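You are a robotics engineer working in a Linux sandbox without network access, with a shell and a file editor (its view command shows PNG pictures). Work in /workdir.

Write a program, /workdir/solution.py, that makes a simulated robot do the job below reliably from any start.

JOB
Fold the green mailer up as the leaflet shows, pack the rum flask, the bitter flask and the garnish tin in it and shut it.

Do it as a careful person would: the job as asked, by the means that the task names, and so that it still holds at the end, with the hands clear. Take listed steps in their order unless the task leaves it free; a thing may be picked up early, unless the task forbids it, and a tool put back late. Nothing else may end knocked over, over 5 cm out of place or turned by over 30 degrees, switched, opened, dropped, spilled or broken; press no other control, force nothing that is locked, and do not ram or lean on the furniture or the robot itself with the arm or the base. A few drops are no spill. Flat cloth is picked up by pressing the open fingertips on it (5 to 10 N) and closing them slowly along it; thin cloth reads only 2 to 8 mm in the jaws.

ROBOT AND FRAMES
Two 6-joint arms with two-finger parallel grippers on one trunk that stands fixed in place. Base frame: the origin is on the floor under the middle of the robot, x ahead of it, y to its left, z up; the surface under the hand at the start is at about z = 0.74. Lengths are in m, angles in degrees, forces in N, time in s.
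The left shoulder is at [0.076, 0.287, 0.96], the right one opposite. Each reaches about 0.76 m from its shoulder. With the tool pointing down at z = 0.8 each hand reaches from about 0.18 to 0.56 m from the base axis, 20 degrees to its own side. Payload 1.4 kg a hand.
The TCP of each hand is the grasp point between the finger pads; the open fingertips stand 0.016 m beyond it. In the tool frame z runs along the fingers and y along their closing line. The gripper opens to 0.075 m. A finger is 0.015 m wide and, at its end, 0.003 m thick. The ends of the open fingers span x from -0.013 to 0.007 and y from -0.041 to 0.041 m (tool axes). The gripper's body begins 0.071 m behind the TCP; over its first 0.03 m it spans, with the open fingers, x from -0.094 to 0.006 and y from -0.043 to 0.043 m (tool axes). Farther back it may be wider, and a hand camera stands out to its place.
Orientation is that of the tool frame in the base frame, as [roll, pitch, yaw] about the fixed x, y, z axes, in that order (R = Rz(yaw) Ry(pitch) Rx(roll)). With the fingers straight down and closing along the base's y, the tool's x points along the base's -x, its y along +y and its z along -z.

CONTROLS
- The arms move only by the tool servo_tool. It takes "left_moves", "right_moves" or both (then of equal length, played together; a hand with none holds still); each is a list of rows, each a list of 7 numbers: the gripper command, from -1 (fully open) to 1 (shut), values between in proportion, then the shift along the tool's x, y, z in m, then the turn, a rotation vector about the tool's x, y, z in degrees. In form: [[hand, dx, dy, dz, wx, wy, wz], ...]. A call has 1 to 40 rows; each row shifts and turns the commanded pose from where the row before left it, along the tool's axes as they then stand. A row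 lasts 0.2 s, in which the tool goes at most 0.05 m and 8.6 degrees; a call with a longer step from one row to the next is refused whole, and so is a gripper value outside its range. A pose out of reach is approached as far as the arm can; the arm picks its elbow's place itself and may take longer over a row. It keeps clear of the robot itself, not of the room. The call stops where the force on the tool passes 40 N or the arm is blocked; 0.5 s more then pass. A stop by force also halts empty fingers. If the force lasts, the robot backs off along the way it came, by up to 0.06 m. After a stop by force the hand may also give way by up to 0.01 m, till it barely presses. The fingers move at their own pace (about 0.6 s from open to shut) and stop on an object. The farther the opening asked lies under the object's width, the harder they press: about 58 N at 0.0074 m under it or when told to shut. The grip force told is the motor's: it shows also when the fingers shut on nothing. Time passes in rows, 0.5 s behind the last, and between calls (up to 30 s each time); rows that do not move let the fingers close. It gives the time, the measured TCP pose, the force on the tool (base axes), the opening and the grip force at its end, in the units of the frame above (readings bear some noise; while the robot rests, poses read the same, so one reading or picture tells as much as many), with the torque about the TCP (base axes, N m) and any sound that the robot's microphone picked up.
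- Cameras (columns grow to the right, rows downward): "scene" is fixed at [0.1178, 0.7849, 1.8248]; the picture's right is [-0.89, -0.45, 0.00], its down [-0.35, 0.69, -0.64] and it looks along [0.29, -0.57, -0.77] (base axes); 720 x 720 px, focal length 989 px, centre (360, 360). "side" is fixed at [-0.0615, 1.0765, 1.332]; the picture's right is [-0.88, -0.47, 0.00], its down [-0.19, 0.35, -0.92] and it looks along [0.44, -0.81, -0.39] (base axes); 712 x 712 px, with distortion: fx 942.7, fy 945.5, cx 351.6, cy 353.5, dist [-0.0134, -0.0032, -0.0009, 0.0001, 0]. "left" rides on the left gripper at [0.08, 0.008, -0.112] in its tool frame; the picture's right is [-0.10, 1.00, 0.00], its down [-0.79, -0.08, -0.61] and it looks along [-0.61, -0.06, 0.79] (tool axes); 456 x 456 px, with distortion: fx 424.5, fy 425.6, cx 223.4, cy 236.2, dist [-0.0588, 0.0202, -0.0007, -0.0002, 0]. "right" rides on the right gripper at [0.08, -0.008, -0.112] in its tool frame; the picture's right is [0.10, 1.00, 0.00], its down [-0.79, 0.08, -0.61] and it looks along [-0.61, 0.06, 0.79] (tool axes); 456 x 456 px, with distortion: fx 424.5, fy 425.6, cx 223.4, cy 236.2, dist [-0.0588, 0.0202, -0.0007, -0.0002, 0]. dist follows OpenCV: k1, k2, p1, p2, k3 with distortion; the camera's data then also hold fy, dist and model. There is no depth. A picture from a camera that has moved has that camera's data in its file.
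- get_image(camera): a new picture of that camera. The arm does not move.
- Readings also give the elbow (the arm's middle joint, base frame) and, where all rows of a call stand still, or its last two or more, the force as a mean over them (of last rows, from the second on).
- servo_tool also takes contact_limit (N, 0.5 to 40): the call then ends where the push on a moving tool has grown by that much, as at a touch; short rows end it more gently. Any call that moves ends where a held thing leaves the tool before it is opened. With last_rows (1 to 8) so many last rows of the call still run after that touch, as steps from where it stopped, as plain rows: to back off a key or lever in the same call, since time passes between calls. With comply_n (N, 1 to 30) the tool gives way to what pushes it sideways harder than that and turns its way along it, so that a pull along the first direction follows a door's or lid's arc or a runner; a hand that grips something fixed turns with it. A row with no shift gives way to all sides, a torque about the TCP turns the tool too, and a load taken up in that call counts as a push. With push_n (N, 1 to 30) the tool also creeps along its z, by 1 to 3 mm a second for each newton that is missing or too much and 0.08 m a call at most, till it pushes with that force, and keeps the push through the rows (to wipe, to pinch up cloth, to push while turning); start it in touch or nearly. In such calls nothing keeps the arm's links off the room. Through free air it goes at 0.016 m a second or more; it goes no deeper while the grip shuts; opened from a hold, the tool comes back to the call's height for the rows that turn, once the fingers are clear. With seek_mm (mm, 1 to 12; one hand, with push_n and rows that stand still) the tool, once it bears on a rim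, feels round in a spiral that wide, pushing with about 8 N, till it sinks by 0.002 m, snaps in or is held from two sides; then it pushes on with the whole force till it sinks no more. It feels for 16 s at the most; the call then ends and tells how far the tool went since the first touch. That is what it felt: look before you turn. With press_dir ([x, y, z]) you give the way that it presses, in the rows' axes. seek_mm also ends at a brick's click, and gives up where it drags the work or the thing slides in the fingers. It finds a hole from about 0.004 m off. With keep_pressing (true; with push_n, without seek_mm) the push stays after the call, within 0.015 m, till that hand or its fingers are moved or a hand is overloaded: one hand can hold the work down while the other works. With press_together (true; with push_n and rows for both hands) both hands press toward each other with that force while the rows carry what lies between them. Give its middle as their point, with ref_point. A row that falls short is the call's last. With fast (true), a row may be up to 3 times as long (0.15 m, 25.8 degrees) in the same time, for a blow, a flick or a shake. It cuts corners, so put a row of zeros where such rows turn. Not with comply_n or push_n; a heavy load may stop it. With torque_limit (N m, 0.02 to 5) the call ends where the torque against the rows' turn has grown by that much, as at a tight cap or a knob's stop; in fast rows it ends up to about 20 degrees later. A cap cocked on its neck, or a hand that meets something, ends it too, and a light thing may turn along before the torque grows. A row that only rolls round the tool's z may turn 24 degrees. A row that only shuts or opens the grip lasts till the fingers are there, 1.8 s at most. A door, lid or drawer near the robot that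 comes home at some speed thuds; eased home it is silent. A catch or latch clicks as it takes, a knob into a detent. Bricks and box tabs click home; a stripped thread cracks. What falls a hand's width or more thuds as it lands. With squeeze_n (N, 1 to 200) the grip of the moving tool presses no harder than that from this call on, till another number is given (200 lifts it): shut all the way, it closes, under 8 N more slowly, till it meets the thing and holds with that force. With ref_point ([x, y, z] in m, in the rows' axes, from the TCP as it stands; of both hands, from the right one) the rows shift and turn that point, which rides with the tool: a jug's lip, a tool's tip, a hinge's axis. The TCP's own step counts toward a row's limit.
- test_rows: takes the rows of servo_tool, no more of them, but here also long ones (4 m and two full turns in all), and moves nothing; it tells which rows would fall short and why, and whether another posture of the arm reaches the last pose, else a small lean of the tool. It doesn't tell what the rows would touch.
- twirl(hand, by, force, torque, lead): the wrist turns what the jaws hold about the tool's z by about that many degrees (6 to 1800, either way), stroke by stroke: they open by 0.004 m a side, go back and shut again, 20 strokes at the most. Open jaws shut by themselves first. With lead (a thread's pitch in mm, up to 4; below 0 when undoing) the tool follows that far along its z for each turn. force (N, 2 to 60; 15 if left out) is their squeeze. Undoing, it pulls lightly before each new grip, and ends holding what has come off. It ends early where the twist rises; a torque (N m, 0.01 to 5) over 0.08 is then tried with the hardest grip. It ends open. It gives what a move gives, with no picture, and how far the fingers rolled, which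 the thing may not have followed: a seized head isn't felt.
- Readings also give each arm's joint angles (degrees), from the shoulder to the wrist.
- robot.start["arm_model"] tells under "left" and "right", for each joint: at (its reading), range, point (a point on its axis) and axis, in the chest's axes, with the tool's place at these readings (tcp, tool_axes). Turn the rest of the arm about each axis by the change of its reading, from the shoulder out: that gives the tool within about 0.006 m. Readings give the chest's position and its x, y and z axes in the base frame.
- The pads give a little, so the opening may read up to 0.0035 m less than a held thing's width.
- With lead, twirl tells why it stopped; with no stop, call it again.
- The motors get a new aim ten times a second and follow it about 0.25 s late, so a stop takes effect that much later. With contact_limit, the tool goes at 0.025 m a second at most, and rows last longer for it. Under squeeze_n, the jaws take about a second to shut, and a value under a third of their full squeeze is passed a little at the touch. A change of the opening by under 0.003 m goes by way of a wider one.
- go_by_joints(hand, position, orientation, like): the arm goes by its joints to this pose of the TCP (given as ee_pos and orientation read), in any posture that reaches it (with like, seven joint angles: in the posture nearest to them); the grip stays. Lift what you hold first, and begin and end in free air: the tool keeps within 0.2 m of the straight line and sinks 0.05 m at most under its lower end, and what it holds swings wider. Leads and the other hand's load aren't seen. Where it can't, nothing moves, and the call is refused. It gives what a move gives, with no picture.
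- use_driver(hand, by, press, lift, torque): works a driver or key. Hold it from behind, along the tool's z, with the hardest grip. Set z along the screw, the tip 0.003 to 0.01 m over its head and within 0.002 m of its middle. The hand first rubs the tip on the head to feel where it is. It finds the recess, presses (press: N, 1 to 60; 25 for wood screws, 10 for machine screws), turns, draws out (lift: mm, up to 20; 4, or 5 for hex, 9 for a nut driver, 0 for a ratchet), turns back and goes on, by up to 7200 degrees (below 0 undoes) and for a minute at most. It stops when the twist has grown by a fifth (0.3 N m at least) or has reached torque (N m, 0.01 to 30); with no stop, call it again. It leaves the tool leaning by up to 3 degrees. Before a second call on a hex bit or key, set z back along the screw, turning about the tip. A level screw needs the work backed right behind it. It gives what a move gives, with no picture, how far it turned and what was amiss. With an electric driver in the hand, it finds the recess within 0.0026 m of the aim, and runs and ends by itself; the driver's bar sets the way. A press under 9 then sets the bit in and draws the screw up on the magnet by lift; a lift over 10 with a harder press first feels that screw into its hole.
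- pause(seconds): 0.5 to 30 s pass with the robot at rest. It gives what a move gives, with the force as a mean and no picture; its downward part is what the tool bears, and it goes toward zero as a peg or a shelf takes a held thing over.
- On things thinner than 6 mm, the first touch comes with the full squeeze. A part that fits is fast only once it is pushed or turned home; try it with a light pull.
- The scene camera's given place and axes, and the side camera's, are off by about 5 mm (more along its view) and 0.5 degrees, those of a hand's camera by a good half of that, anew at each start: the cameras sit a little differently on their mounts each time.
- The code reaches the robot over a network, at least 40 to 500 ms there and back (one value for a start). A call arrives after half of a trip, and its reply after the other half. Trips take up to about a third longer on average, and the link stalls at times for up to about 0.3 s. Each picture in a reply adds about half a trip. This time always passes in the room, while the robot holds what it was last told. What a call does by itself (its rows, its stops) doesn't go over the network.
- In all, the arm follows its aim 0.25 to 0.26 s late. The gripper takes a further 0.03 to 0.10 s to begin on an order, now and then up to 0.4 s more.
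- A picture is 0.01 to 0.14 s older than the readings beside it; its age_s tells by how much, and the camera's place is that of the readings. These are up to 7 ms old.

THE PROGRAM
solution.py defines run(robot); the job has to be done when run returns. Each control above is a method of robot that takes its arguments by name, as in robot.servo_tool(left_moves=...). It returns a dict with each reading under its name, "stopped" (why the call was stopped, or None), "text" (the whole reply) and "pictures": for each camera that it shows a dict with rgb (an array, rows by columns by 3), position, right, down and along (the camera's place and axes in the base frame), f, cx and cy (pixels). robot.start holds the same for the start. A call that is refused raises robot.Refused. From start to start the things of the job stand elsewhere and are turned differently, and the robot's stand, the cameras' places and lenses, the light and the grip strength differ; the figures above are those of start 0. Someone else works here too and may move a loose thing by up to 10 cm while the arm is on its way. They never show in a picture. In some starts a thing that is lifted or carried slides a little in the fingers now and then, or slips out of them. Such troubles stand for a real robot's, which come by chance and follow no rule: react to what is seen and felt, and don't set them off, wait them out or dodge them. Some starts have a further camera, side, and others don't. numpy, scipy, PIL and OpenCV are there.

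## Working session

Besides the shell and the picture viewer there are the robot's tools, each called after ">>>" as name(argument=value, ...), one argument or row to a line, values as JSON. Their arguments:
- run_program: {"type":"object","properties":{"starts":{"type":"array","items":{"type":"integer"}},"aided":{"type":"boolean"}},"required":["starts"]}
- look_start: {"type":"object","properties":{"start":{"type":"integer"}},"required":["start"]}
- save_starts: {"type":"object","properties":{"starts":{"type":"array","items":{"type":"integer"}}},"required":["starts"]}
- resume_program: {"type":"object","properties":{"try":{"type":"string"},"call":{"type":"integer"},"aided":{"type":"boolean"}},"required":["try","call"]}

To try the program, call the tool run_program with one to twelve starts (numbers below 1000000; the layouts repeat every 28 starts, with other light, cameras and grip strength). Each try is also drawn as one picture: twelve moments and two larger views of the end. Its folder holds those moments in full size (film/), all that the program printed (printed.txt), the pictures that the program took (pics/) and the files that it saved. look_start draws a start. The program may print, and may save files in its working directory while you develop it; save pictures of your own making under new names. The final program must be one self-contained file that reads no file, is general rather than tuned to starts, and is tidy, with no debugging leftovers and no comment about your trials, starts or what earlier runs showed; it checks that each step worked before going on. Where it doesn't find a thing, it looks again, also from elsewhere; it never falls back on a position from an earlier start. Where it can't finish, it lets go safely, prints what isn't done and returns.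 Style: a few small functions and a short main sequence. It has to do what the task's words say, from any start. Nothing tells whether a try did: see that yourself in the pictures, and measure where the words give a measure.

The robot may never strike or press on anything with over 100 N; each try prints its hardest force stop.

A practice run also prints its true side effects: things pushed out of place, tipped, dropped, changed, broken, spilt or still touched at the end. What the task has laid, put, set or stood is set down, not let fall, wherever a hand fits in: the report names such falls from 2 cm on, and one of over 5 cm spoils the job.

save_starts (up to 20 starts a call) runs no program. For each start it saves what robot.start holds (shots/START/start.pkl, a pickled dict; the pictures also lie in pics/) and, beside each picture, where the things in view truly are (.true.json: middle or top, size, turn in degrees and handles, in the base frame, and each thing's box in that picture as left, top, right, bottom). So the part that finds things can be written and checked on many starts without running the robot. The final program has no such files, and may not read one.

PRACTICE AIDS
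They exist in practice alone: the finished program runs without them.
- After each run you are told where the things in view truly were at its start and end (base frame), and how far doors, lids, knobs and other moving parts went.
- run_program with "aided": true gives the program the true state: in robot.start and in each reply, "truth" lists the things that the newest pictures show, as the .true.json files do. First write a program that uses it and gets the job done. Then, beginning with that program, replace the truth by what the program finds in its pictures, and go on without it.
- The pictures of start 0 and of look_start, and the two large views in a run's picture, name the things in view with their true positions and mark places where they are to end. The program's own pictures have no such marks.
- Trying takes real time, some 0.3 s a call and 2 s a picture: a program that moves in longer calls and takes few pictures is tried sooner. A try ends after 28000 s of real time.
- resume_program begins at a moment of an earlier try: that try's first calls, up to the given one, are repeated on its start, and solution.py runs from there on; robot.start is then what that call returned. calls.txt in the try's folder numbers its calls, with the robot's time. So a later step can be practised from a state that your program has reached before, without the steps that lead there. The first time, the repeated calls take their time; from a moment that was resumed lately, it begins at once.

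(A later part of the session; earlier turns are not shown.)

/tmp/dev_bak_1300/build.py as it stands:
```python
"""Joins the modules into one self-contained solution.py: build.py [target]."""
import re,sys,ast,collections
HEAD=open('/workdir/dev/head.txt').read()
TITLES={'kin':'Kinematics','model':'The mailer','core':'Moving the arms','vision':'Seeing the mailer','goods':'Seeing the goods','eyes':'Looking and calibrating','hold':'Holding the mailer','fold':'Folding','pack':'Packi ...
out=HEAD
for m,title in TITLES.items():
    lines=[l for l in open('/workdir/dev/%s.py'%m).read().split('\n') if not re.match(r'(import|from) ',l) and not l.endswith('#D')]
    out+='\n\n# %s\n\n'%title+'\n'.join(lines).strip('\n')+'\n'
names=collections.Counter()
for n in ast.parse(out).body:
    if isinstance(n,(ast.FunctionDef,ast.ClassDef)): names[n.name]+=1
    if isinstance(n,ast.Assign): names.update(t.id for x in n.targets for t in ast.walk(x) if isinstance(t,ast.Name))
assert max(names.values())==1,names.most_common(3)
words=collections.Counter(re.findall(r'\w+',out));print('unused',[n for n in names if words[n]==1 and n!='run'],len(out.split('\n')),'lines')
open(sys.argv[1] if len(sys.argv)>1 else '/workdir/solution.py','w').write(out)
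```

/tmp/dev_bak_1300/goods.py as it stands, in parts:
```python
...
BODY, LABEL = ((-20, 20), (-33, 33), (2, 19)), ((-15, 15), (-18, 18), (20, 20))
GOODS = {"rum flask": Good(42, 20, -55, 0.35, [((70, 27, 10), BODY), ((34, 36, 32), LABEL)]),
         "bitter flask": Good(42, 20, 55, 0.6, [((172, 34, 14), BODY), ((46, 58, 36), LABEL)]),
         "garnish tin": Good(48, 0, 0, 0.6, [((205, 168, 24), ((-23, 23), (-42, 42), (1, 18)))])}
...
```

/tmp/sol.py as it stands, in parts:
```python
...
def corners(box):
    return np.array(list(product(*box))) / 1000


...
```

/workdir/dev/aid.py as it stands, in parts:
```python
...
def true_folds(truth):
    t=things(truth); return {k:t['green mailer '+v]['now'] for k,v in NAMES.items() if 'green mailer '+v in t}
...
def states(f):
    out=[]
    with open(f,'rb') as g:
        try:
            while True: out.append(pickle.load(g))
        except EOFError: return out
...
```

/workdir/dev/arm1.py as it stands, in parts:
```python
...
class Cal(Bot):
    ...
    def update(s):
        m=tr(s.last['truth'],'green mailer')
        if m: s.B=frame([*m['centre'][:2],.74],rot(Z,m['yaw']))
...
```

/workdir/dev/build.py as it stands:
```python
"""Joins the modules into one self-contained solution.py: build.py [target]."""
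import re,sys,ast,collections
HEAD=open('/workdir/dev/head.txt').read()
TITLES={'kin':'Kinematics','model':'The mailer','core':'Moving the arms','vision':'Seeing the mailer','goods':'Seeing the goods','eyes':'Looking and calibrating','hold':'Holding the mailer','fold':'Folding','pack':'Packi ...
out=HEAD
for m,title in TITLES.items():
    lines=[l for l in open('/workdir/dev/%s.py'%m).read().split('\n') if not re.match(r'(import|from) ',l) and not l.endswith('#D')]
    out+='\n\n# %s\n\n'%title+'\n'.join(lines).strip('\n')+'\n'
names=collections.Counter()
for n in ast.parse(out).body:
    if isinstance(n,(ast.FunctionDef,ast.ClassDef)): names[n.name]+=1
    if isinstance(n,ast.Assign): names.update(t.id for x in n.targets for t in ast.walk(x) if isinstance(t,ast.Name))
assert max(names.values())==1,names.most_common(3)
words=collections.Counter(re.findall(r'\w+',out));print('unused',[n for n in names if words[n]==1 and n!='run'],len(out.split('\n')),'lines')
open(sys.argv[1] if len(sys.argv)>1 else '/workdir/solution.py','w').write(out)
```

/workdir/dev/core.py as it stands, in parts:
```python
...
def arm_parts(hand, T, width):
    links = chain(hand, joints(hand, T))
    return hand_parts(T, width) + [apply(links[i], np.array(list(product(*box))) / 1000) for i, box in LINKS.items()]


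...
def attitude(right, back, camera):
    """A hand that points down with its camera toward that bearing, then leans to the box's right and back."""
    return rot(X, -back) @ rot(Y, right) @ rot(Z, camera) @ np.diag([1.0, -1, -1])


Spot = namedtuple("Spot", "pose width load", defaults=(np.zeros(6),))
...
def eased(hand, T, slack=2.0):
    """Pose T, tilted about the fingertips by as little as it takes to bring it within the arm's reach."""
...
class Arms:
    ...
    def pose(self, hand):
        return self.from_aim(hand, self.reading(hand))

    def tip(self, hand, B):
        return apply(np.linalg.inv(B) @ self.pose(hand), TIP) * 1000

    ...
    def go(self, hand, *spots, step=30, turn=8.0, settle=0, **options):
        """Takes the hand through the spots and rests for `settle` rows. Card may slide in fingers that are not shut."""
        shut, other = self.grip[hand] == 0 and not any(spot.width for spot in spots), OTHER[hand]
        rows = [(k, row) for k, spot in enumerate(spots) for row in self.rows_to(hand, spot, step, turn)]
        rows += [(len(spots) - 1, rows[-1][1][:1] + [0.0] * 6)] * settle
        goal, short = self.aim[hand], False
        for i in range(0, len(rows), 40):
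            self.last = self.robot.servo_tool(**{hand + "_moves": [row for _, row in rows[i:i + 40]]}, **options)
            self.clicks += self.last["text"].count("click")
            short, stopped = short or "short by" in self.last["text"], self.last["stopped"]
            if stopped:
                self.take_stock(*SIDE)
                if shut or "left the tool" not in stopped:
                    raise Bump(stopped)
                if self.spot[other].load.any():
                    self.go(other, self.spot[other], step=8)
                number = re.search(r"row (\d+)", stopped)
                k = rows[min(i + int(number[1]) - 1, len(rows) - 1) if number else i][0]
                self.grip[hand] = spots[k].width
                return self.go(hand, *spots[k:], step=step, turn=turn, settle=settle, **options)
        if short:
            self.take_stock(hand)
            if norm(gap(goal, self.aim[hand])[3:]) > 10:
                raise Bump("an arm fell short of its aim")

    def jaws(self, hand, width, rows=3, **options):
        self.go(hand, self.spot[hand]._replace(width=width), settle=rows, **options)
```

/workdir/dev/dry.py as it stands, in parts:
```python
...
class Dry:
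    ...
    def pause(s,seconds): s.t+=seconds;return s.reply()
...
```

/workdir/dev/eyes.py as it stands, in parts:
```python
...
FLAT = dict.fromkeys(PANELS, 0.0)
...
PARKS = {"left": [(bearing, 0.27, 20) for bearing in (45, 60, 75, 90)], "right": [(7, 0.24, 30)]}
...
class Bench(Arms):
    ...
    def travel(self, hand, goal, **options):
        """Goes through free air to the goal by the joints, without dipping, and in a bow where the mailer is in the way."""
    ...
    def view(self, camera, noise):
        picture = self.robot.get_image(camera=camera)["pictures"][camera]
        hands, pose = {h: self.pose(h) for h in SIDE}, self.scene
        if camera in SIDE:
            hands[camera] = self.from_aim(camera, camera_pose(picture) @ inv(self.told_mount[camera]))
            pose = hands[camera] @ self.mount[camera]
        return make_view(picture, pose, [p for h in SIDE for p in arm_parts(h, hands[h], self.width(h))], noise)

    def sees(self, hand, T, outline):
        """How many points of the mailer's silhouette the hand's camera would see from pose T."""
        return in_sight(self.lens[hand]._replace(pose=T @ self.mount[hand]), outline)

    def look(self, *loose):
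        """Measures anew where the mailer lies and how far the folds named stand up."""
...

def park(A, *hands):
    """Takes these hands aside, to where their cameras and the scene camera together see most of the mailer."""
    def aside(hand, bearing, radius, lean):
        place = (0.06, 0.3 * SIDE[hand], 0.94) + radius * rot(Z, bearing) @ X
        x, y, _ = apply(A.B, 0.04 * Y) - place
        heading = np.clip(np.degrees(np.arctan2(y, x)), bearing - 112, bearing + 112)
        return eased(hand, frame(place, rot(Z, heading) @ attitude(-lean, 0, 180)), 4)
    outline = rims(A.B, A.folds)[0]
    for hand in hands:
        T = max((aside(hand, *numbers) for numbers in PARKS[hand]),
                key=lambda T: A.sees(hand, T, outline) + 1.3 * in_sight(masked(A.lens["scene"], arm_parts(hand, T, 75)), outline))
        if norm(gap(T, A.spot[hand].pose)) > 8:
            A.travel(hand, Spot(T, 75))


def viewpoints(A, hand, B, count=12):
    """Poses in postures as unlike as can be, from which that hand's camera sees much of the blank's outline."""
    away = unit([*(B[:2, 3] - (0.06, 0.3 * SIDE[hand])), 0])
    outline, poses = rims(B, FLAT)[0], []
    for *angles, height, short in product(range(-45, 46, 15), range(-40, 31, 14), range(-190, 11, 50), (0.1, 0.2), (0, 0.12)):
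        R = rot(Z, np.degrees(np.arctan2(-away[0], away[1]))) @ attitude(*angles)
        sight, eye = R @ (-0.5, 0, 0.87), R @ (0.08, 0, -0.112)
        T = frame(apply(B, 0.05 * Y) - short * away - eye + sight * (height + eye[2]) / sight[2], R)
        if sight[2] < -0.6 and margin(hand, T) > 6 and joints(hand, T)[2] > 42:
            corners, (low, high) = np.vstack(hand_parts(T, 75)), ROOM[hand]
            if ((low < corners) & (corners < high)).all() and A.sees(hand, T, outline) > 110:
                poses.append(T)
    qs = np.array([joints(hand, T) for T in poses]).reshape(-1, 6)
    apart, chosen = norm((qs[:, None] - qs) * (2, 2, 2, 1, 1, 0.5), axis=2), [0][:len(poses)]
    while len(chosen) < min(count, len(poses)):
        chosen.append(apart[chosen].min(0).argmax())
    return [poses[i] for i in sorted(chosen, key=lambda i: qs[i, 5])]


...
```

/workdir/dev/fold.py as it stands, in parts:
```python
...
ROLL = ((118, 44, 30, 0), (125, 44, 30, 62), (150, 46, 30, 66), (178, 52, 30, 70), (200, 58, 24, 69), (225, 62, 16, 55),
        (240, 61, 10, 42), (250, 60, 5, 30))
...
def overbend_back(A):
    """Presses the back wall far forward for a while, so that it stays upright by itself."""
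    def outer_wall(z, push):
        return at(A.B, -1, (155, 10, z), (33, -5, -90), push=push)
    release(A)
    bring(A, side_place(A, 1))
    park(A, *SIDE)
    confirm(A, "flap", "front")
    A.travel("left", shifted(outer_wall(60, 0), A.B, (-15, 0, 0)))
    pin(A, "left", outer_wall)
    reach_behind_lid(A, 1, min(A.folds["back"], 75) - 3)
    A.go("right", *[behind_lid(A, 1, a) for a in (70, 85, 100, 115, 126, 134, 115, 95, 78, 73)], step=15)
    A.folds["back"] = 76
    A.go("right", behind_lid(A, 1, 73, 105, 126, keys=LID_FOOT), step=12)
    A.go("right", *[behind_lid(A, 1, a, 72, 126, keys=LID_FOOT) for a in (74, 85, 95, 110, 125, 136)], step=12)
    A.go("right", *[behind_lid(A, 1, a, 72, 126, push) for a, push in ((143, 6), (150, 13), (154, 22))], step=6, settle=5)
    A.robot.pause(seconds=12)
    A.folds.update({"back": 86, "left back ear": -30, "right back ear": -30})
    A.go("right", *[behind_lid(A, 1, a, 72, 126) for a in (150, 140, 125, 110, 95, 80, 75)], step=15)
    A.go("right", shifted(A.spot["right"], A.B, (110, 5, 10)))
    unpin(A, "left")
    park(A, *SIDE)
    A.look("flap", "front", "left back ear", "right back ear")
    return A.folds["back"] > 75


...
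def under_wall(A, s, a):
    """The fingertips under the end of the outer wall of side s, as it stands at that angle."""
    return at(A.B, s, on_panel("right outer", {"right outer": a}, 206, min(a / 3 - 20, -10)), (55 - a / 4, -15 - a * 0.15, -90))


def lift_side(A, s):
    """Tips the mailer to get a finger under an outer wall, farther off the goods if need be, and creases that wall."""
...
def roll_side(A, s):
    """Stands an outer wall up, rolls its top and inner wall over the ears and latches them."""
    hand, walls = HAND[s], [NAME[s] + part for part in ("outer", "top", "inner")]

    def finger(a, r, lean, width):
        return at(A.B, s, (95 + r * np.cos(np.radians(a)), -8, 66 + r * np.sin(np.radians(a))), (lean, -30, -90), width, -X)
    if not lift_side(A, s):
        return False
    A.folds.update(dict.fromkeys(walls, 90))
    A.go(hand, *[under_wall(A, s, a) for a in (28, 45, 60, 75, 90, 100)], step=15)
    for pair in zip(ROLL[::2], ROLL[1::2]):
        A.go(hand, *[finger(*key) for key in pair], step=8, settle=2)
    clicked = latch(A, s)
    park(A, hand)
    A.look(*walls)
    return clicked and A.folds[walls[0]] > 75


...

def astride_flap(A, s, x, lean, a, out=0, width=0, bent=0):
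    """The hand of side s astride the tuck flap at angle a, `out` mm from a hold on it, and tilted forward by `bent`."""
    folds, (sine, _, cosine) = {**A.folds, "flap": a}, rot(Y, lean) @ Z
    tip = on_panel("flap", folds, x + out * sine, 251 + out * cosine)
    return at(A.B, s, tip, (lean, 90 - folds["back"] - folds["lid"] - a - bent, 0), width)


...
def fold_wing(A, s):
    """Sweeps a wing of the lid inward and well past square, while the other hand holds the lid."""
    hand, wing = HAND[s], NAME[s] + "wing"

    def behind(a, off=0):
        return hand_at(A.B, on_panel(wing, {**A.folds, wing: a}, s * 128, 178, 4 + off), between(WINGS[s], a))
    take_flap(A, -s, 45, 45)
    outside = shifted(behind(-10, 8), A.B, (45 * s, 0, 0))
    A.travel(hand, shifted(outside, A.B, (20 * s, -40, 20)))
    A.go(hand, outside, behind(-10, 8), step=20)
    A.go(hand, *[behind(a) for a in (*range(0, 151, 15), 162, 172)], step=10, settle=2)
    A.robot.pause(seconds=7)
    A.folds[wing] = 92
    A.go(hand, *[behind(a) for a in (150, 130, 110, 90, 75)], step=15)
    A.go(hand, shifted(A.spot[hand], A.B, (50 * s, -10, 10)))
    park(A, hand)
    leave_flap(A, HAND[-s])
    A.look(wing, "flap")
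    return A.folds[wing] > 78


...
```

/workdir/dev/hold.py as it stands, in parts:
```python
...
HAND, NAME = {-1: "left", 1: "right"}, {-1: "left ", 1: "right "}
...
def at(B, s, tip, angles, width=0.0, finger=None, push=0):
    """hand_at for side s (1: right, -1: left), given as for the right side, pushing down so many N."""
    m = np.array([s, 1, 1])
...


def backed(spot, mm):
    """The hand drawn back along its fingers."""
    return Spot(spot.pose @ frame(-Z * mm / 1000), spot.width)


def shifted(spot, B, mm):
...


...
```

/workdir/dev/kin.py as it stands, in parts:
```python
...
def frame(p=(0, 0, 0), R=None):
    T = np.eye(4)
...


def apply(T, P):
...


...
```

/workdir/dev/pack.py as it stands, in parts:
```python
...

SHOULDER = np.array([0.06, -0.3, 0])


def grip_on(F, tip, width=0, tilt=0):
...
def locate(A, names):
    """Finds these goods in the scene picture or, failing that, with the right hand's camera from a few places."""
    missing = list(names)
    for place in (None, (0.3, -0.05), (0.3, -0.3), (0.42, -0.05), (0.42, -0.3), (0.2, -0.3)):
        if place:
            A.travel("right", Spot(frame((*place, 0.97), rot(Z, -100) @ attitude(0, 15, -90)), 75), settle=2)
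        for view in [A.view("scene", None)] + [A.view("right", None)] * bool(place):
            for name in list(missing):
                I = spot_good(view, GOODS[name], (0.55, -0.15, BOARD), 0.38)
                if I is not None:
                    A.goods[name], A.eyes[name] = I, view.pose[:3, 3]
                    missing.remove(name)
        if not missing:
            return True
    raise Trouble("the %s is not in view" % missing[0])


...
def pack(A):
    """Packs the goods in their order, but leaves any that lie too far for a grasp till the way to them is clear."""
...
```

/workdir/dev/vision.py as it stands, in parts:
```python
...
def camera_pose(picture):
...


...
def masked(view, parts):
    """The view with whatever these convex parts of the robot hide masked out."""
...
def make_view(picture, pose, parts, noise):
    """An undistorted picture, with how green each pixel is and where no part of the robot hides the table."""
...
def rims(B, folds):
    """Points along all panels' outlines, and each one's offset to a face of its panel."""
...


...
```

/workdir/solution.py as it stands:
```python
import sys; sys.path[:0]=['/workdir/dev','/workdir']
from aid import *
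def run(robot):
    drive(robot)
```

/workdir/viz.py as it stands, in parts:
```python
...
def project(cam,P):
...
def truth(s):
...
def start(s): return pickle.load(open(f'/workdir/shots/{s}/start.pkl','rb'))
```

View /tmp/m188.png

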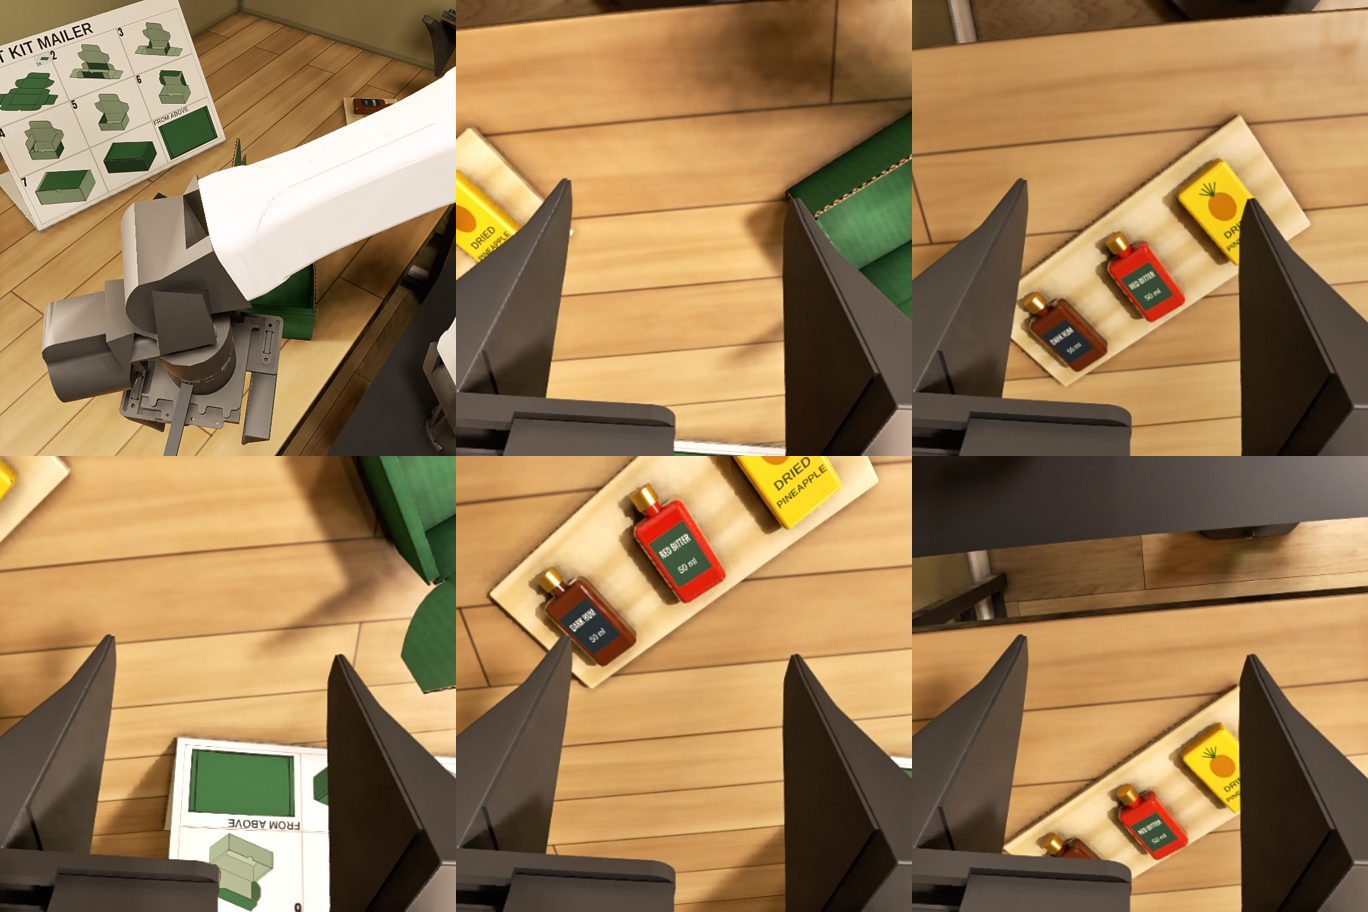

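```bash
cd /workdir; grep -A12 -E "^def (in_sight|masked|project)" dev/vision.py; python3 - <<'E'
p='dev/core.py';s=open(p).read()
s=s.replace('''        goal, short = self.aim[hand], False
''','''        short = False
''')
s=s.replace('''            if norm(gap(goal, self.aim[hand])[3:]) > 10:''','''            if norm(gap(spots[-1].pose, self.pose(hand))[3:]) > 15:''')
open(p,'w').write(s)
E
for s in 184 188 190 192 193 194 168 174 177 187; do echo "=== $s"; grep -E "latch:(212|222)" runs/079_start$s/log.txt | cut -c1-110 | head -6; done; grep -h "SHORT BY" runs/079*/log.txt | awk '{print $2}' | sort | uniq -c; sed -n '/^#302 /,/^#345 /p' runs/079_start195/log.txt | cut -c1-140 | head -14
```

```text
def project(K, pose, points):
    p = (points - pose[:3, 3]) @ pose[:3, :3]
    return np.clip(p[:, :2] / np.maximum(p[:, 2:], 0.01) @ K[:2, :2] + K[:2, 2], -8000, 8000)


def masked(view, parts):
    """The view with whatever these convex parts of the robot hide masked out."""
    mask = np.ones_like(view.clear)
    for part in parts:
        if ((part - view.pose[:3, 3]) @ view.pose[:3, 2]).min() > 0.02:
            cv2.fillConvexPoly(mask, cv2.convexHull(project(view.K, view.pose, part).astype(np.int32)), 0)
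    return view._replace(clear=view.clear * cv2.erode(mask, np.ones((7, 7), np.uint8)))


def make_view(picture, pose, parts, noise):
    """An undistorted picture, with how green each pixel is and where no part of the robot hides the table."""
    K = np.array([[picture["f"], 0, picture["cx"] - 0.5], [0, picture.get("fy") or picture["f"], picture["cy"] - 0.5], Z])
    dist = np.zeros(5) if picture.get("dist") is None else np.array(picture["dist"], float)
--
def in_sight(view, outline):
    """How many points of the mailer's silhouette the view shows."""
    return len(edge_gaps(view, project(view.K, view.pose, outline), 3)[0])


Fit = namedtuple("Fit", "B folds poses spread share count information")


def fit(views, B, folds, slack, reaches):
    """Moves the mailer, its folds and the cameras till its silhouette lies on the green's edge in all views.

    slack is how far off each may be: {"place": mm, "yaw": degrees, fold: degrees}."""
    names = [name for name in slack if name in PANELS]
=== 184
#323 latch:212 r[99 -5 8]e[4 2 -1]F[3 -2 7]w9.5 rtop=80 rinner=100 box[6 -1 0|0 0 -1] HEARD: CLICK, CLICK 
#329 latch:222 r[96 -8 64]e[-1 -2 -2]F[0 -1 13]w0.0 rtop=87 rinner=93 box[6 -1 0|0 0 -1] 
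#405 latch:212 l[-98 -6 11]e[-3 1 2]F[-2 -2 12]w9.0 ltop=80 linner=100 box[-5 -2 0|0 0 2] HEARD: CLICK, CLICK 
#411 latch:222 l[-94 -9 64]e[1 -3 -2]F[0 -1 12]w0.0 ltop=89 linner=91 box[-5 -1 0|1 0 2] 
=== 188
#274 latch:212 r[99 -8 9]e[4 -1 0]F[3 -2 7]w9.6 rtop=81 rinner=100 box[5 -2 0|0 0 -1] HEARD: CLICK, CLICK 
#280 latch:222 r[95 -9 64]e[-2 -3 -2]F[2 -2 11]w0.3 rinner=98 box[5 -2 0|0 0 -1] 
#360 latch:212 l[-101 -8 9]e[-6 -1 0]F[-2 -2 12]w9.4 ltop=80 linner=101 box[-6 1 0|0 0 1] HEARD: CLICK, CLICK 
#366 latch:222 l[-98 -8 65]e[1 -2 -1]F[0 -3 14]w0.0 ltop=88 linner=92 box[-6 2 0|0 0 1] 
=== 190
#283 latch:212 r[97 -5 13]e[2 2 4]F[1 -1 12]w9.3 rtop=80 rinner=100 box[4 0 0|0 0 0] HEARD: CLICK, CLICK 
#289 latch:222 r[95 -8 65]e[0 -2 -1]F[0 0 15]w0.0 rtop=94 rinner=86 box[4 0 0|0 0 0] 
#368 latch:212 l[-101 -6 9]e[-6 1 0]F[-2 -1 10]w9.3 ltop=80 linner=101 box[-9 -1 0|0 0 1] HEARD: CLICK, CLICK 
#374 latch:222 l[-99 -8 64]e[-1 -2 -2]F[0 -4 14]w0.0 ltop=93 linner=87 box[-8 -1 0|0 0 1] 
=== 192
#278 latch:212 r[97 -6 13]e[2 1 4]F[-1 1 14]w8.4 router=90 box[4 1 0|0 0 0] 
#283 latch:212 r[98 -7 6]e[3 0 -3]F[3 -1 8]w9.3 rtop=81 rinner=99 box[3 1 0|0 0 0] HEARD: CLICK, CLICK 
#289 latch:222 r[95 -8 65]e[-1 -2 -1]F[1 -2 15]w0.2 rtop=94 rinner=87 box[3 1 0|0 0 0] 
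#368 latch:212 l[-102 -3 11]e[-7 4 2]F[-4 -2 11]w9.9 ltop=80 linner=100 box[-9 -1 0|0 0 1] HEARD: CLICK, CLICK
#374 latch:222 l[-100 -9 64]e[0 -3 -2]F[-1 -3 15]w0.0 ltop=92 linner=89 box[-9 -1 0|0 0 1] 
=== 193
#323 latch:212 r[98 -4 13]e[3 3 4]F[1 0 13]w9.3 rtop=80 rinner=100 box[4 -2 0|0 0 -1] HEARD: CLICK, CLICK 
#329 latch:222 r[95 -7 65]e[0 -1 -1]F[0 -1 15]w0.1 rtop=92 rinner=89 box[4 -1 0|1 0 -1] 
#408 latch:212 l[-98 -10 8]e[-3 -3 -1]F[-2 -3 9]w9.0 ltop=80 linner=100 box[-6 4 0|0 0 0] HEARD: CLICK, CLICK 
#414 latch:222 l[-95 -9 64]e[1 -3 -2]F[-1 -5 17]w0.0 ltop=92 linner=88 box[-6 4 0|0 0 0] 
=== 194
#286 latch:212 r[101 -4 12]e[6 3 3]F[-1 1 13]w9.1 rtop=80 rinner=101 box[5 -3 0|0 0 -1] HEARD: CLICK, CLICK 
#292 latch:222 r[98 -8 65]e[-1 -2 -1]F[0 -1 14]w0.0 rtop=90 rinner=90 box[5 -2 0|0 0 0] 
#371 latch:212 l[-103 -6 9]e[-8 1 0]F[-2 0 8]w9.5 ltop=80 linner=100 box[-9 -2 0|0 0 0] HEARD: CLICK, CLICK 
#377 latch:222 l[-101 -9 63]e[0 -3 -3]F[-1 -5 15]w0.0 ltop=94 linner=86 box[-9 -1 0|0 0 1] 
=== 168
#291 latch:212 r[102 -7 10]e[7 0 1]F[2 -2 11]w9.2 rtop=79 rinner=101 box[6 -2 0|0 0 0] 
#297 latch:222 r[97 -7 64]e[-3 -1 -2]F[1 0 12]w0.2 rtop=82 rinner=98 box[6 -2 0|0 0 0] 
#377 latch:212 l[-100 -9 9]e[-5 -2 0]F[-3 -1 8]w9.2 louter=90 ltop=80 linner=101 box[-7 3 0|0 0 1] HEARD: CLIC
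#383 latch:222 l[-98 -8 64]e[0 -2 -2]F[1 -2 11]w0.0 ltop=89 linner=91 box[-7 4 0|0 0 1] 
=== 174
#275 latch:212 r[99 -7 10]e[4 0 1]F[0 -1 11]w9.3 rtop=80 rinner=100 box[5 -2 0|0 0 -1] HEARD: CLICK, CLICK 
#281 latch:222 r[95 -8 65]e[-1 -2 -1]F[1 -2 15]w0.0 rtop=91 rinner=90 box[5 -2 0|1 0 -1] 
#360 latch:212 l[-100 -8 10]e[-5 -1 1]F[-2 -4 12]w9.4 louter=90 ltop=80 linner=101 box[-6 -2 0|0 0 1] HEARD: C
#366 latch:222 l[-97 -9 64]e[0 -3 -2]F[0 -3 11]w0.1 ltop=86 linner=93 box[-6 -2 0|0 0 1] 
=== 177
#274 latch:212 r[98 -7 10]e[3 0 1]F[3 -1 11]w9.3 rtop=78 rinner=102 box[4 -2 0|0 0 0] 
#279 latch:212 r[98 -8 9]e[3 -1 0]F[-1 0 11]w9.3 box[4 -2 0|0 0 0] 
#285 latch:222 r[93 -9 64]e[-3 -3 -2]F[1 -2 13]w0.1 rtop=82 rinner=97 box[4 -2 0|0 0 0] 
#360 latch:212 l[-99 -6 10]e[-4 1 1]F[-1 -3 13]w9.2 ltop=80 linner=100 box[-5 -1 0|0 0 1] HEARD: CLICK, CLICK 
#402 latch:212 l[-99 -10 8]e[-4 -3 -1]F[-1 -3 12]w9.2 box[-5 -1 0|0 0 1] 
#407 latch:212 l[-98 -4 10]e[-3 3 1]F[-3 -1 11]w9.4 box[-5 0 0|0 0 1] 
=== 187
#312 latch:212 r[99 -6 11]e[4 1 2]F[6 -4 12]w9.1 router=90 rtop=81 rinner=100 box[4 -1 0|0 0 0] HEARD: CLICK, 
#318 latch:222 r[98 -8 65]e[1 -2 -1]F[1 -2 15]w0.0 rtop=94 rinner=86 box[4 -1 0|0 0 1] 
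#397 latch:212 l[-103 -9 9]e[-8 -2 0]F[-2 -3 11]w9.5 ltop=80 linner=100 box[-11 1 0|0 0 2] HEARD: CLICK, CLICK
#439 latch:212 l[-99 -11 9]e[-4 -4 0]F[-2 -4 14]w9.3 box[-7 3 0|0 0 1] 
#444 latch:212 l[-98 -7 9]e[-3 0 0]F[-1 -2 8]w9.5 ltop=82 box[-6 3 0|0 0 1] 
#486 latch:212 l[-98 -10 8]e[-3 -3 -1]F[-2 -3 11]w9.5 fr=87 box[-7 4 0|0 0 1] 
     17 latch:214
#302 latch:214 r[95 -4 14]e[0 3 5]F[0 1 -1]w30.2 box[3 -2 0|0 0 0] RIGHT HAND OUT OF REACH, APPROACHED AS FAR AS THE ARM CAN: ROW 1 (ROW 1: 
While trying to roll the right wall: an arm fell short of its aim.
#304 get_clear:20 l[-42 -58 27]e[1 -1 0]F[-1 1 0]w22.4 fr=83 box[3 -2 0|0 0 0] 
#305 get_clear:21 l[-67 -59 111]e[0 -1 0]F[0 0 -2]w22.4 box[3 -2 0|1 0 0] 
#306 get_clear:20 r[95 -4 14]e[0 0 0]F[0 0 -1]w50.2 box[3 -2 0|1 0 0] 
#307 get_clear:21 r[95 -30 96]e[0 0 -1]F[-1 1 -2]w50.2 box[3 -2 0|1 0 0] 
#308  l[-277 -145 183]e[-1 0 -1]F[0 0 -2]w74.8 box[3 -2 0|0 0 0] 
#309  r[477 -107 185]e[0 0 0]F[0 3 1]w75.2 box[4 -2 0|0 0 0] 
  look  v3 n857 sh0.91 err[-0.4 4.4 0.4] fr:88>83(1)/83 bk:87>86(1)/86 lid:1>1(1)/1 flap:-0>0(1)/-2
#313 pinch:98 l[-45 -62 93]e[0 0 0]F[0 0 0]w28.1 box[0 -4 0|0 0 0] 
  look pinch:99 v3 n531 sh0.91 err[-0.2 5.0 0.5] fr:83>82(1)/83 bk:86>86(1)/86 lid:1>1(1)/1 !rtop:90>90(1)/80
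#317 pinch:102 l[-45 -64 67]e[0 0 -1]F[0 0 3]w28.1 box[0 -5 -1|0 0 -1] 
#318 pinch:103 l[-45 -63 38]e[0 1 0]F[0 0 1]w28.1 box[0 -5 -1|0 0 -1] 
#319 pinch:104 l[-45 -63 37]e[0 0 0]F[1 -1 1]w10.1 box[0 -5 -1|0 0 -1] 
```

```bash
cd /workdir; python3 - <<'E'
p='dev/fold.py';s=open(p).read()
old=s[s.index('    if not lift_side(A, s):'):s.index('def astride_flap')]
new='''    if not A.clicks:
        if not lift_side(A, s):
            return False
        A.folds.update(dict.fromkeys(walls, 90))
        A.go(hand, *[under_wall(A, s, a) for a in (28, 45, 60, 75, 90, 100)], step=15)
        for pair in zip(ROLL[::2], ROLL[1::2]):
            A.go(hand, *[finger(*key) for key in pair], step=8, settle=2)
        latch(A, s)
    park(A, hand)
    A.look(*walls)
    clicked, A.clicks = A.clicks, 0
    return clicked and A.folds[walls[0]] > 75


def latch(A, s):
    """Squeezes the double wall and drags it down till its tabs click, then presses them home by its top."""
    hand = HAND[s]
    astride = lambda z, width=0, push=0: at(A.B, s, (95, -7, z), (0, -30, -90), width, push=push)
    for push in (7, 9, 11, 13):
        A.go(hand, astride(18), step=4, settle=4, squeeze_n=200)
        A.jaws(hand, 0, squeeze_n=7)
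        A.go(hand, astride(9, 0, push), step=2, settle=2)
        ridge = s * A.tip(hand, A.B)[0]
        A.jaws(hand, 30)
        A.go(hand, astride(22, 30), step=8, settle=1)
        if A.clicks:
            break
    on_top = lambda x, z, push=0: at(A.B, s, (ridge + x, -6, z), (0, -33, -135), push=push)
    A.go(hand, backed(A.spot[hand], 72), squeeze_n=200)
    A.go(hand, on_top(-2, 85), settle=2)
    for x, push in ((-2, 12), (0.5, 15)):
        A.go(hand, on_top(x, 69), step=5, settle=1)
        A.go(hand, on_top(x, 66, push), step=8, settle=2)
        A.go(hand, on_top(x + 2, 88))
    A.go(hand, shifted(A.spot[hand], A.B, (70 * s, -10, 12)))


'''
s=s.replace(old,new);open(p,'w').write(s)

p='dev/eyes.py';s=open(p).read()
old=s[s.index('def park(A, *hands):'):s.index('def viewpoints')]
new='''def park(A, *hands, goods=False):
    """Takes these hands aside, to where the cameras together see most of the mailer and, if asked, of the goods."""
    def aside(hand, bearing, radius, lean):
        place = (0.06, 0.3 * SIDE[hand], 0.94) + radius * rot(Z, bearing) @ X
        x, y, _ = apply(A.B, 0.04 * Y) - place
        heading = np.clip(np.degrees(np.arctan2(y, x)), bearing - 112, bearing + 112)
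        return eased(hand, frame(place, rot(Z, heading) @ attitude(-lean, 0, 180)), 4)

    def worth(hand, T):
        scene = masked(A.lens["scene"], arm_parts(hand, T, 75))
        shown = sum(shows(scene, apply(I, corners(BODY))) for I in A.goods.values())
        return A.sees(hand, T, outline) + 1.3 * in_sight(scene, outline) + 100 * goods * shown
    outline = rims(A.B, A.folds)[0]
    for hand in hands:
        T = max((aside(hand, *numbers) for numbers in PARKS[hand]), key=lambda T: worth(hand, T))
        if norm(gap(T, A.spot[hand].pose)) > 8:
            A.travel(hand, Spot(T, 75))


'''
s=s.replace(old,new);open(p,'w').write(s)
p='dev/vision.py';s=open(p).read()
s=s.replace('''def in_sight(view, outline):''','''def shows(view, points):
    """The share of these points that the view shows."""
    return cv2.remap(np.float32(view.clear), np.float32(project(view.K, view.pose, points))[None], None, cv2.INTER_NEAREST).mean()


def in_sight(view, outline):''');open(p,'w').write(s)
p='dev/pack.py';s=open(p).read()
s=s.replace('''SHOULDER = np.array([0.06, -0.3, 0])
''','''SHOULDER = np.array([0.06, -0.3, 0])
LOOKOUTS = [(0.3, y) for y in (-0.05, -0.13, -0.21, -0.3)] + [(0.42, y) for y in (-0.3, -0.21, -0.13, -0.05)] + [(0.22, -0.3)]
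''')
s=s.replace('for place in (None, (0.3, -0.05), (0.3, -0.3), (0.42, -0.05), (0.42, -0.3), (0.2, -0.3)):','for place in (None, *LOOKOUTS):')
s=s.replace('''    park(A, *SIDE)
    for _ in range(8):''','''    park(A, *SIDE, goods=True)
    for _ in range(8):''');open(p,'w').write(s)
E
cat > /tmp/q2.py <<'E'
import sys;sys.path[:0]=['/workdir/dev','/workdir']
from aid import *
import viz,hold
for L in range(28):
    P=viz.start(L)['pictures'];sc=make_view(P['scene'],camera_pose(P['scene']),[],None);t=viz.truth(L)
    G=[frame(np.array(t[n]['centre'])-(0,0,.01)) for n in GOODS if n in t]
    f=dict(FLAT);f.update({n:90 for n in f if n not in('base','lid','flap','left wing','right wing')});B=hold.LAST_PLACE;out=rims(B,f)[0];o=[]
    for bearing in (45,60,75,90):
        place=(0.06,0.3,0.94)+0.27*rot(Z,bearing)@X;x,y,_=apply(B,.04*Y)-place
        h=np.clip(np.degrees(np.arctan2(y,x)),bearing-112,bearing+112);T=eased('left',frame(place,rot(Z,h)@attitude(-20,0,180)),4)
        v=masked(sc,arm_parts('left',T,75));o.append('%.1f/%d'%(sum(shows(v,apply(I,corners(BODY))) for I in G),in_sight(v,out)))
    if not all(x.startswith('3.0') for x in o): print(L,len(G),o)
E
python3 /tmp/q2.py; grep -h "== stage 18" runs/079_start{190,184,174}/log.txt; grep -c "stopped in" runs/079_start{190,184,174}/log.txt;  sed -n '/== stage 18/,$p' runs/079_start190/log.txt | cut -c1-130 | tail -17
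```

```text
2 3 ['0.0/0', '0.0/0', '0.2/70', '3.0/468']
8 3 ['2.4/23', '3.0/84', '3.0/226', '3.0/490']
19 3 ['1.6/0', '3.0/54', '3.0/592', '3.0/592']
20 3 ['0.0/0', '1.4/78', '3.0/398', '3.0/398']
== stage 18 shut the lid call 532 t 1202
== stage 18 shut the lid call 552 t 1064
== stage 18 shut the lid call 508 t 1016
runs/079_start190/log.txt:4
runs/079_start184/log.txt:6
runs/079_start174/log.txt:2
#541 lead:306 l[0 12 134]e[0 4 -2]F[3 2 5]w47.9 lid=18 flap=114 
#542 lead:306 l[-1 7 128]e[-1 4 0]F[3 1 8]w48.5 lid=23 flap=115 
#543 lead:306 l[-1 0 121]e[-1 4 1]F[3 0 9]w48.7 lid=30 
#544 lead:306 l[-1 -10 109]e[-1 2 1]F[1 -2 7]w48.6 lid=41 
  look tuck:315 v3 n532 sh0.92 err[0.6 -0.4 0.4] bk:90>89(1)/91 lid:43>45(1)/41 flap:118>116(1)/115 !ltop:85>85(1)/92 !rwing:79>79
#548 lead:306 l[0 -16 95]e[0 1 0]F[2 -1 5]w48.6 lid=53 
#549 lead:306 l[0 -15 85]e[0 2 2]F[0 -3 9]w54.2 lid=58 
#550 lead:306 l[-1 -13 81]e[-1 4 5]F[1 -4 11]w58.9 
#551 lead:306 l[-1 -15 74]e[-1 4 3]F[4 -2 7]w59.0 lid=64 
#552 lead:306 l[0 -22 78]e[0 -1 -2]F[0 1 6]w70.2 fr=84 lid=73 flap=99 
#553 lead:306 l[0 -23 72]e[0 3 1]F[0 0 20]w70.1 lid=77 
#554 tuck:320 l[-1 -63 93]e[-1 1 -1]F[1 1 -1]w70.1 
#555 shut:332 l[-6 -67 76]e[-6 1 9]F[2 -4 28]w69.5 flap=97 rwing=103 
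#557 shut:335 l[-1 -67 192]e[-1 0 1]F[1 1 -1]w70.0 lid=88 flap=91 rwing=130 
#558 shut:336 l[-345 45 184]e[-1 0 -1]F[-1 1 0]w74.8 
  look shut:337 v3 n812 sh0.93 err[2.9 -0.9 -0.3] fr:90>88(1)/? bk:89>90(0)/91 lid:88>88(1)/88 flap:90>90(12)/91 !ltop:85>85(1)/92
== end 19 call 562
```

```bash
cd /workdir; python3 - <<'E'
p='dev/fold.py';s=open(p).read()
s=s.replace('''162, 172)], step=10, settle=2)
    A.robot.pause(seconds=7)
''','''162, 172)], step=10, settle=7 - 3 * s)
''');open(p,'w').write(s)
E
cat > /tmp/q.py <<'E'
import sys;sys.path[:0]=['/workdir/dev','/workdir']
from aid import *
for r in ['079_start%d'%s for s in(184,192,193,194,168,174)]+['078_start152']+['076_start%d'%s for s in (141,142,147,153,154,157,161)]:
    S=states('runs/%s/state.pkl'%r);o=[]
    for v in S[-9:]:
        f=true_folds(v['truth']);t='%.0f:'%(v['last']['clock']-S[-1]['last']['clock'])+'/'.join('%.1f'%f[n] if n in f else '?' for n in('front','lid','flap'))
        if t not in o:o.append(t)
    print(r,*o[:5],o[-1])
E
python3 /tmp/q.py; for s in 184 192 193 194 168 174; do grep -E "shut:332" runs/079_start$s/log.txt | cut -c1-100; done
```

```text
079_start184 -20:83.9/78.9/96.5 -18:83.9/78.5/96.6 -16:83.9/79.8/96.0 -16:83.8/88.9/90.2 -5:83.8/88.9/90.2 0:?/88.9/90.2
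079_start192 -20:84.3/79.0/96.6 -18:84.3/78.5/96.8 -16:84.3/79.7/96.2 -16:84.2/89.2/90.0 -4:84.2/89.2/90.0 0:?/89.2/?
079_start193 -22:84.2/80.1/95.8 -20:84.2/80.1/95.8 -17:84.2/81.3/95.2 -17:84.1/88.6/90.4 -6:84.1/88.4/90.5 0:?/?/?
079_start194 -20:84.5/81.0/95.3 -19:84.5/81.0/95.3 -16:84.5/82.2/94.7 -16:84.5/88.6/90.3 -5:84.5/88.5/90.4 0:?/?/?
079_start168 -20:83.9/79.2/96.4 -18:83.9/78.8/96.5 -16:83.9/80.3/95.8 -16:83.9/89.4/89.8 -5:83.9/89.4/89.8 0:?/89.4/89.8
079_start174 -21:84.0/80.0/95.9 -20:84.0/80.0/95.9 -16:84.0/81.2/95.3 -16:84.0/88.8/90.2 -5:84.0/88.5/90.5 0:?/?/?
078_start152 -20:87.7/79.6/97.8 -18:84.7/67.6/100.2 -16:84.7/90.8/88.7 -16:84.7/91.0/88.5 -5:84.7/91.0/88.5 0:?/91.0/88.5
076_start141 -22:87.9/81.0/97.0 -20:87.2/80.1/97.2 -17:87.2/91.2/88.4 -17:87.1/91.2/88.4 -6:87.1/91.2/88.4 0:?/?/?
076_start142 -21:84.5/86.0/92.5 -18:84.5/86.0/92.5 -16:84.5/90.8/88.7 -16:84.5/90.9/88.6 -5:84.5/90.9/88.6 0:?/90.9/88.6
076_start147 -21:84.4/82.8/94.6 -19:84.4/68.4/99.9 -16:84.4/89.6/89.7 -16:84.4/89.7/89.6 -5:84.4/89.7/89.6 0:?/?/?
076_start153 -21:84.1/89.2/90.0 -19:84.1/89.2/90.0 -16:84.1/91.2/88.3 -16:84.0/91.2/88.3 -5:84.0/91.2/88.3 0:?/91.2/?
076_start154 -20:83.9/87.8/91.1 -18:83.9/87.8/91.1 -15:83.9/90.9/88.5 -15:83.9/91.0/88.4 -4:83.9/91.0/88.4 0:?/91.0/?
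076_start157 -20:84.6/85.0/93.2 -18:84.6/85.0/93.2 -15:84.6/90.0/89.3 -15:84.6/90.1/89.2 -5:84.6/90.1/89.2 0:?/?/?
076_start161 -20:84.6/86.4/92.2 -18:84.6/86.4/92.2 -16:84.6/90.5/88.9 -16:84.6/90.7/88.8 -5:84.6/90.7/88.8 0:?/90.7/88.8
#578 shut:332 l[-3 -67 75]e[-3 0 8]F[3 -4 28]w71.1 rwing=104 box[-1 6 -1|0 0 0] 
#561 shut:332 l[-4 -67 76]e[-4 0 10]F[3 -5 27]w71.9 rwing=103 box[1 5 -1|0 0 0] 
#581 shut:332 l[-5 -65 76]e[-5 2 9]F[3 -3 28]w69.5 box[1 8 -1|0 0 0] 
#593 shut:332 l[-3 -67 74]e[-3 0 8]F[2 -3 25]w71.6 lid=81 
#541 shut:332 l[-5 -65 76]e[-5 2 9]F[1 -5 28]w69.8 box[0 3 -1|0 0 0] 
#553 shut:332 l[-3 -65 75]e[-3 3 8]F[3 -3 24]w71.8 lid=80 
#565 shut:332 l[0 -64 73]e[0 3 7]F[2 -4 22]w71.9 lid=82 
#595 shut:332 l[-3 -66 75]e[-3 2 9]F[1 -6 27]w69.5 rwing=106 box[0 7 -1|0 0 0] 
#531 shut:332 l[-4 -67 76]e[-4 1 9]F[3 -4 27]w71.7 flap=96 box[0 5 -1|0 0 0] 
#543 shut:332 l[-2 -67 74]e[-2 0 8]F[2 -4 25]w71.4 lid=81 
```

```bash
cd /workdir; grep -h "look fold_wing" runs/07[69]*/log.txt | grep -o -E " [lr]wing:[^ ]*" | sed 's/wing:92>//' | tr -d '\n'; echo; grep -h "look tuck" runs/079*/log.txt | grep -o -E " flap:[^ ]*" | tr -d '\n'; echo; grep -h "look roll_side" runs/07[69]*/log.txt | grep -o -E " [lr]outer:[^ ]*" | sed 's/outer:90>//' | tr -d '\n'; echo;  grep -h "look shut:33[07]" runs/07[69]*/log.txt | grep -o -E " bk:.* flap:[^ ]*" | sed -E 's/[a-z]*:[0-9]*>//g;s/\([0-9]*\)//g' | tr '\n' ';'; echo; python3 dev/build.py; wc -l solution.py; timeout 100 python3 dev/dry.py 20 | tail -3; python3 -m pyflakes solution.py 2>&1 | head; cp solution.py /tmp/sol_080.py
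```

```text
 r92(2)/91 l102(3)/90 r85(3)/? l91(2)/90 r88(2)/? l92(2)/90 r94(2)/? l85(2)/86 r90(2)/? l86(2)/87 r86(5)/? l91(1)/89 r83(4)/? l88(2)/88 r96(3)/? l92(2)/87 r83(5)/? l88(2)/88 r82(5)/? l90(2)/86 r105(3)/? l98(2)/96 r85(4)/? l100(2)/98 r91(7)/? l98(2)/99 r79(4)/? l97(2)/96 r97(8)/? l97(2)/97 r105(3)/? l99(2)/96 r97(4)/? l99(2)/98
 flap:118>117(2)/115 flap:118>117(1)/116 flap:118>119(1)/115 flap:118>116(1)/115 flap:118>118(1)/115 flap:118>117(1)/116 flap:118>118(1)/115
 r94(6)/? l92(2)/? r88(2)/? l90(2)/? r95(7)/? r57(4)/? r97(6)/? l91(2)/? r90(1)/? l92(2)/? r90(1)/? l89(2)/? r96(5)/? l90(1)/? r89(1)/90 l92(2)/? r91(1)/? r60(3)/? r60(4)/? r98(5)/90 l92(2)/? r87(2)/? l90(2)/? r96(4)/? l89(1)/? r94(6)/? l88(2)/? r98(9)/? r98(4)/? l92(2)/? r92(4)/? l88(2)/? r96(7)/? l91(2)/? r96(5)/? r96(6)/? l90(2)/? r96(5)/? l90(2)/? r95(5)/? l90(1)/? r99(4)/? l88(2)/? r97(4)/? l88(2)/? r96(4)/?
 91/? 88/? 90/?; 90/91 88/91 90/89; 91/? 88/? 90/?; 91/91 57/56 42/41; 91/? 46/46 74/35; 92/? 59/54 100/9; 94/? 64/56 -20/9; 92/? 60/56 88/8; 91/91 56/56 41/41; 60/? 88/? 77/34; 66/91 99/55 90/30; 66/91 100/55 90/30; 66/91 100/54 90/29; 91/91 89/91 90/?; 91/91 88/91 90/?; 91/? 88/? 90/?; 90/91 88/91 90/?; 91/91 89/91 90/89; 92/91 87/89 90/90; 91/? 81/? 91/?; 91/? 88/? 90/?; 94/91 86/89 84/90; 90/91 88/88 90/91; 92/91 88/89 90/?; 91/? 81/? 91/?; 90/? 87/? 90/?; 90/91 79/77 90/97; 90/? 82/? 90/?; 90/? 88/? 90/?;
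unused [] 1448 lines
1447 solution.py
   fold_wing:272 l/lwing:1
   fold_wing:274T ltrunk:1
   crease_flap:283 ease:-1
python3.13: No module named pyflakes
```

```bash
cd /workdir; sed -i 's/return A.folds\[wing\] > 78/return A.folds[wing] > 66/' dev/fold.py; python3 dev/build.py; sed -n 1,135p solution.py; grep -n -i -E "truth|debug|#D|start [0-9]|open\(|pickle|trial" solution.py; grep -n "print(" solution.py; awk 'length>140' solution.py | wc -l; python3 -c "import solution"
```

```text
unused [] 1448 lines
"""Folds the green mailer, packs the two flasks and the tin in it and shuts it.

Poses are 4x4 frames in metres. Points on the mailer are in millimetres in its own frame: the origin is under the
middle of its base, x runs to its right and y toward its lid. Angles are in degrees.
"""
import re
from collections import namedtuple
from contextlib import suppress
from itertools import product

import cv2
import numpy as np
from numpy.linalg import inv, norm
from scipy.optimize import least_squares
from scipy.spatial.transform import Rotation


# Kinematics

SIDE = {"left": 1.0, "right": -1.0}
LOW = np.array([-148, -88, 2, -88, 2, -118.0])
HIGH = np.array([173, 118, 175, 88, 178, 118.0])


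def unit(v):
    v = np.asarray(v, float)
    return v / np.linalg.norm(v)


def rot(axis, deg):
    return cv2.Rodrigues(unit(axis) * np.radians(deg))[0]


def frame(p=(0, 0, 0), R=None):
    T = np.eye(4)
    T[:3, 3] = p
    if R is not None:
        T[:3, :3] = R
    return T


def apply(T, P):
    return np.asarray(P, float) @ T[:3, :3].T + T[:3, 3]


def axes(z, x):
    z = unit(z)
    x = unit(np.asarray(x, float) - z * np.dot(z, x))
    return np.column_stack([x, np.cross(z, x), z])


def nudge(x):
    """A small motion from a turn (degrees) and a shift (mm)."""
    return frame(x[3:6] / 1000, cv2.Rodrigues(np.radians(x[:3]))[0])


def turn_of(R):
    return np.degrees(cv2.Rodrigues(np.ascontiguousarray(R))[0].ravel())


X, Y, Z = np.eye(3)


def joints(hand, T):
    """Joint angles (degrees) that put the hand at pose T; the elbow is overstretched where it is too far."""
    s = SIDE[hand]
    R = T[:3, :3]
    w = T[:3, 3] - R @ [0.044, 0, 0.1663] - [0.06, 0.3 * s, 0.96]
    q1 = np.arctan2(w[1], w[0])
    R = rot(Z, -np.degrees(q1)) @ R
    z = R[:, 2]
    q5 = np.arcsin(np.clip(z[1], -1, 1))
    pitch = np.arctan2(-z[0], -z[2])
    r = np.hypot(w[0], w[1]) - 0.02 + 0.074 * np.sin(pitch)
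    h = w[2] + 0.074 * np.cos(pitch)
    a, b, d = 0.264, np.hypot(0.245, 0.06), np.hypot(r, h)
    over, d = max(0.0, d - a - b + 1e-6), np.clip(d, 0.05, a + b - 1e-6)
    q2 = np.arctan2(r, h) - np.arccos((a * a + d * d - b * b) / (2 * a * d))
    q3 = np.pi - np.arccos((a * a + b * b - d * d) / (2 * a * b)) + np.arctan2(0.06, 0.245) - 10 * over
    q4 = pitch - q2 - q3 + np.pi
    M = (rot(Y, np.degrees(pitch)) @ rot(X, np.degrees(q5))).T @ R
    q6 = np.arctan2(-M[1, 0], -M[0, 0])
    q = np.degrees([-s * q1, q2, q3, q4, s * q5, s * q6])
    q[4] += 90
    return q


def margin(hand, T):
    """Degrees left to the nearest joint limit at pose T (negative: out of reach)."""
    q = joints(hand, T)
    return float(min((q - LOW).min(), (HIGH - q).min(), (q[2] - 20) / 2))


def chain(hand, q):
    """Frames of the six joints and of the TCP at joint angles q."""
    s = SIDE[hand]
    steps = [((0.06, 0.3 * s, 0.96), Z, -s * q[0]), ((0.02, 0, 0), Y, q[1]), ((0, 0, 0.264), Y, q[2] - 90),
             ((0.245, 0, 0.06), Y, q[3] - 90), ((0, 0, -0.074), X, s * (q[4] - 90)), ((0, 0, 0), Z, s * q[5])]
    T, out = np.eye(4), []
    for p, a, deg in steps:
        T = T @ frame(p, rot(a, deg))
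        out.append(T)
    return out + [T @ frame((-0.044, 0, -0.1663), np.diag([-1.0, 1, -1]))]


def forward(hand, q):
    return chain(hand, q)[-1]


def jacobian(hand, q, point):
    """How a point of the hand (base frame) moves and turns with each joint, per radian."""
    s = SIDE[hand]
    columns = []
    for F, axis in zip(chain(hand, q), (-s * Z, Y, Y, Y, s * X, s * Z)):
        a = F[:3, :3] @ axis
        columns.append(np.r_[np.cross(a, point - F[:3, 3]), a])
    return np.array(columns).T


def flex(hand, q):
    """Degrees by which the hand's weight bends each joint beyond its reading."""
    return jacobian(hand, q, apply(chain(hand, q)[5], (0, 0, -0.038)))[2] * [0, -1.0, -0.8, -7.7, -13.4, 0]


def gap(A, B):
    """The turn (degrees) and shift (mm) from frame A to frame B, in A's axes."""
    D = inv(A) @ B
    return np.r_[turn_of(D[:3, :3]), D[:3, 3] * 1000]


# The mailer

TABLE, CARD = 0.74, 2.8


1430:            print("While trying to %s: %s." % (job, bump))
1445:        print("Stopped: %s. Not done: %s." % (trouble, "; ".join(job[0] for job in jobs)))
1447:        print("The mailer is folded, packed and shut.")
0
```

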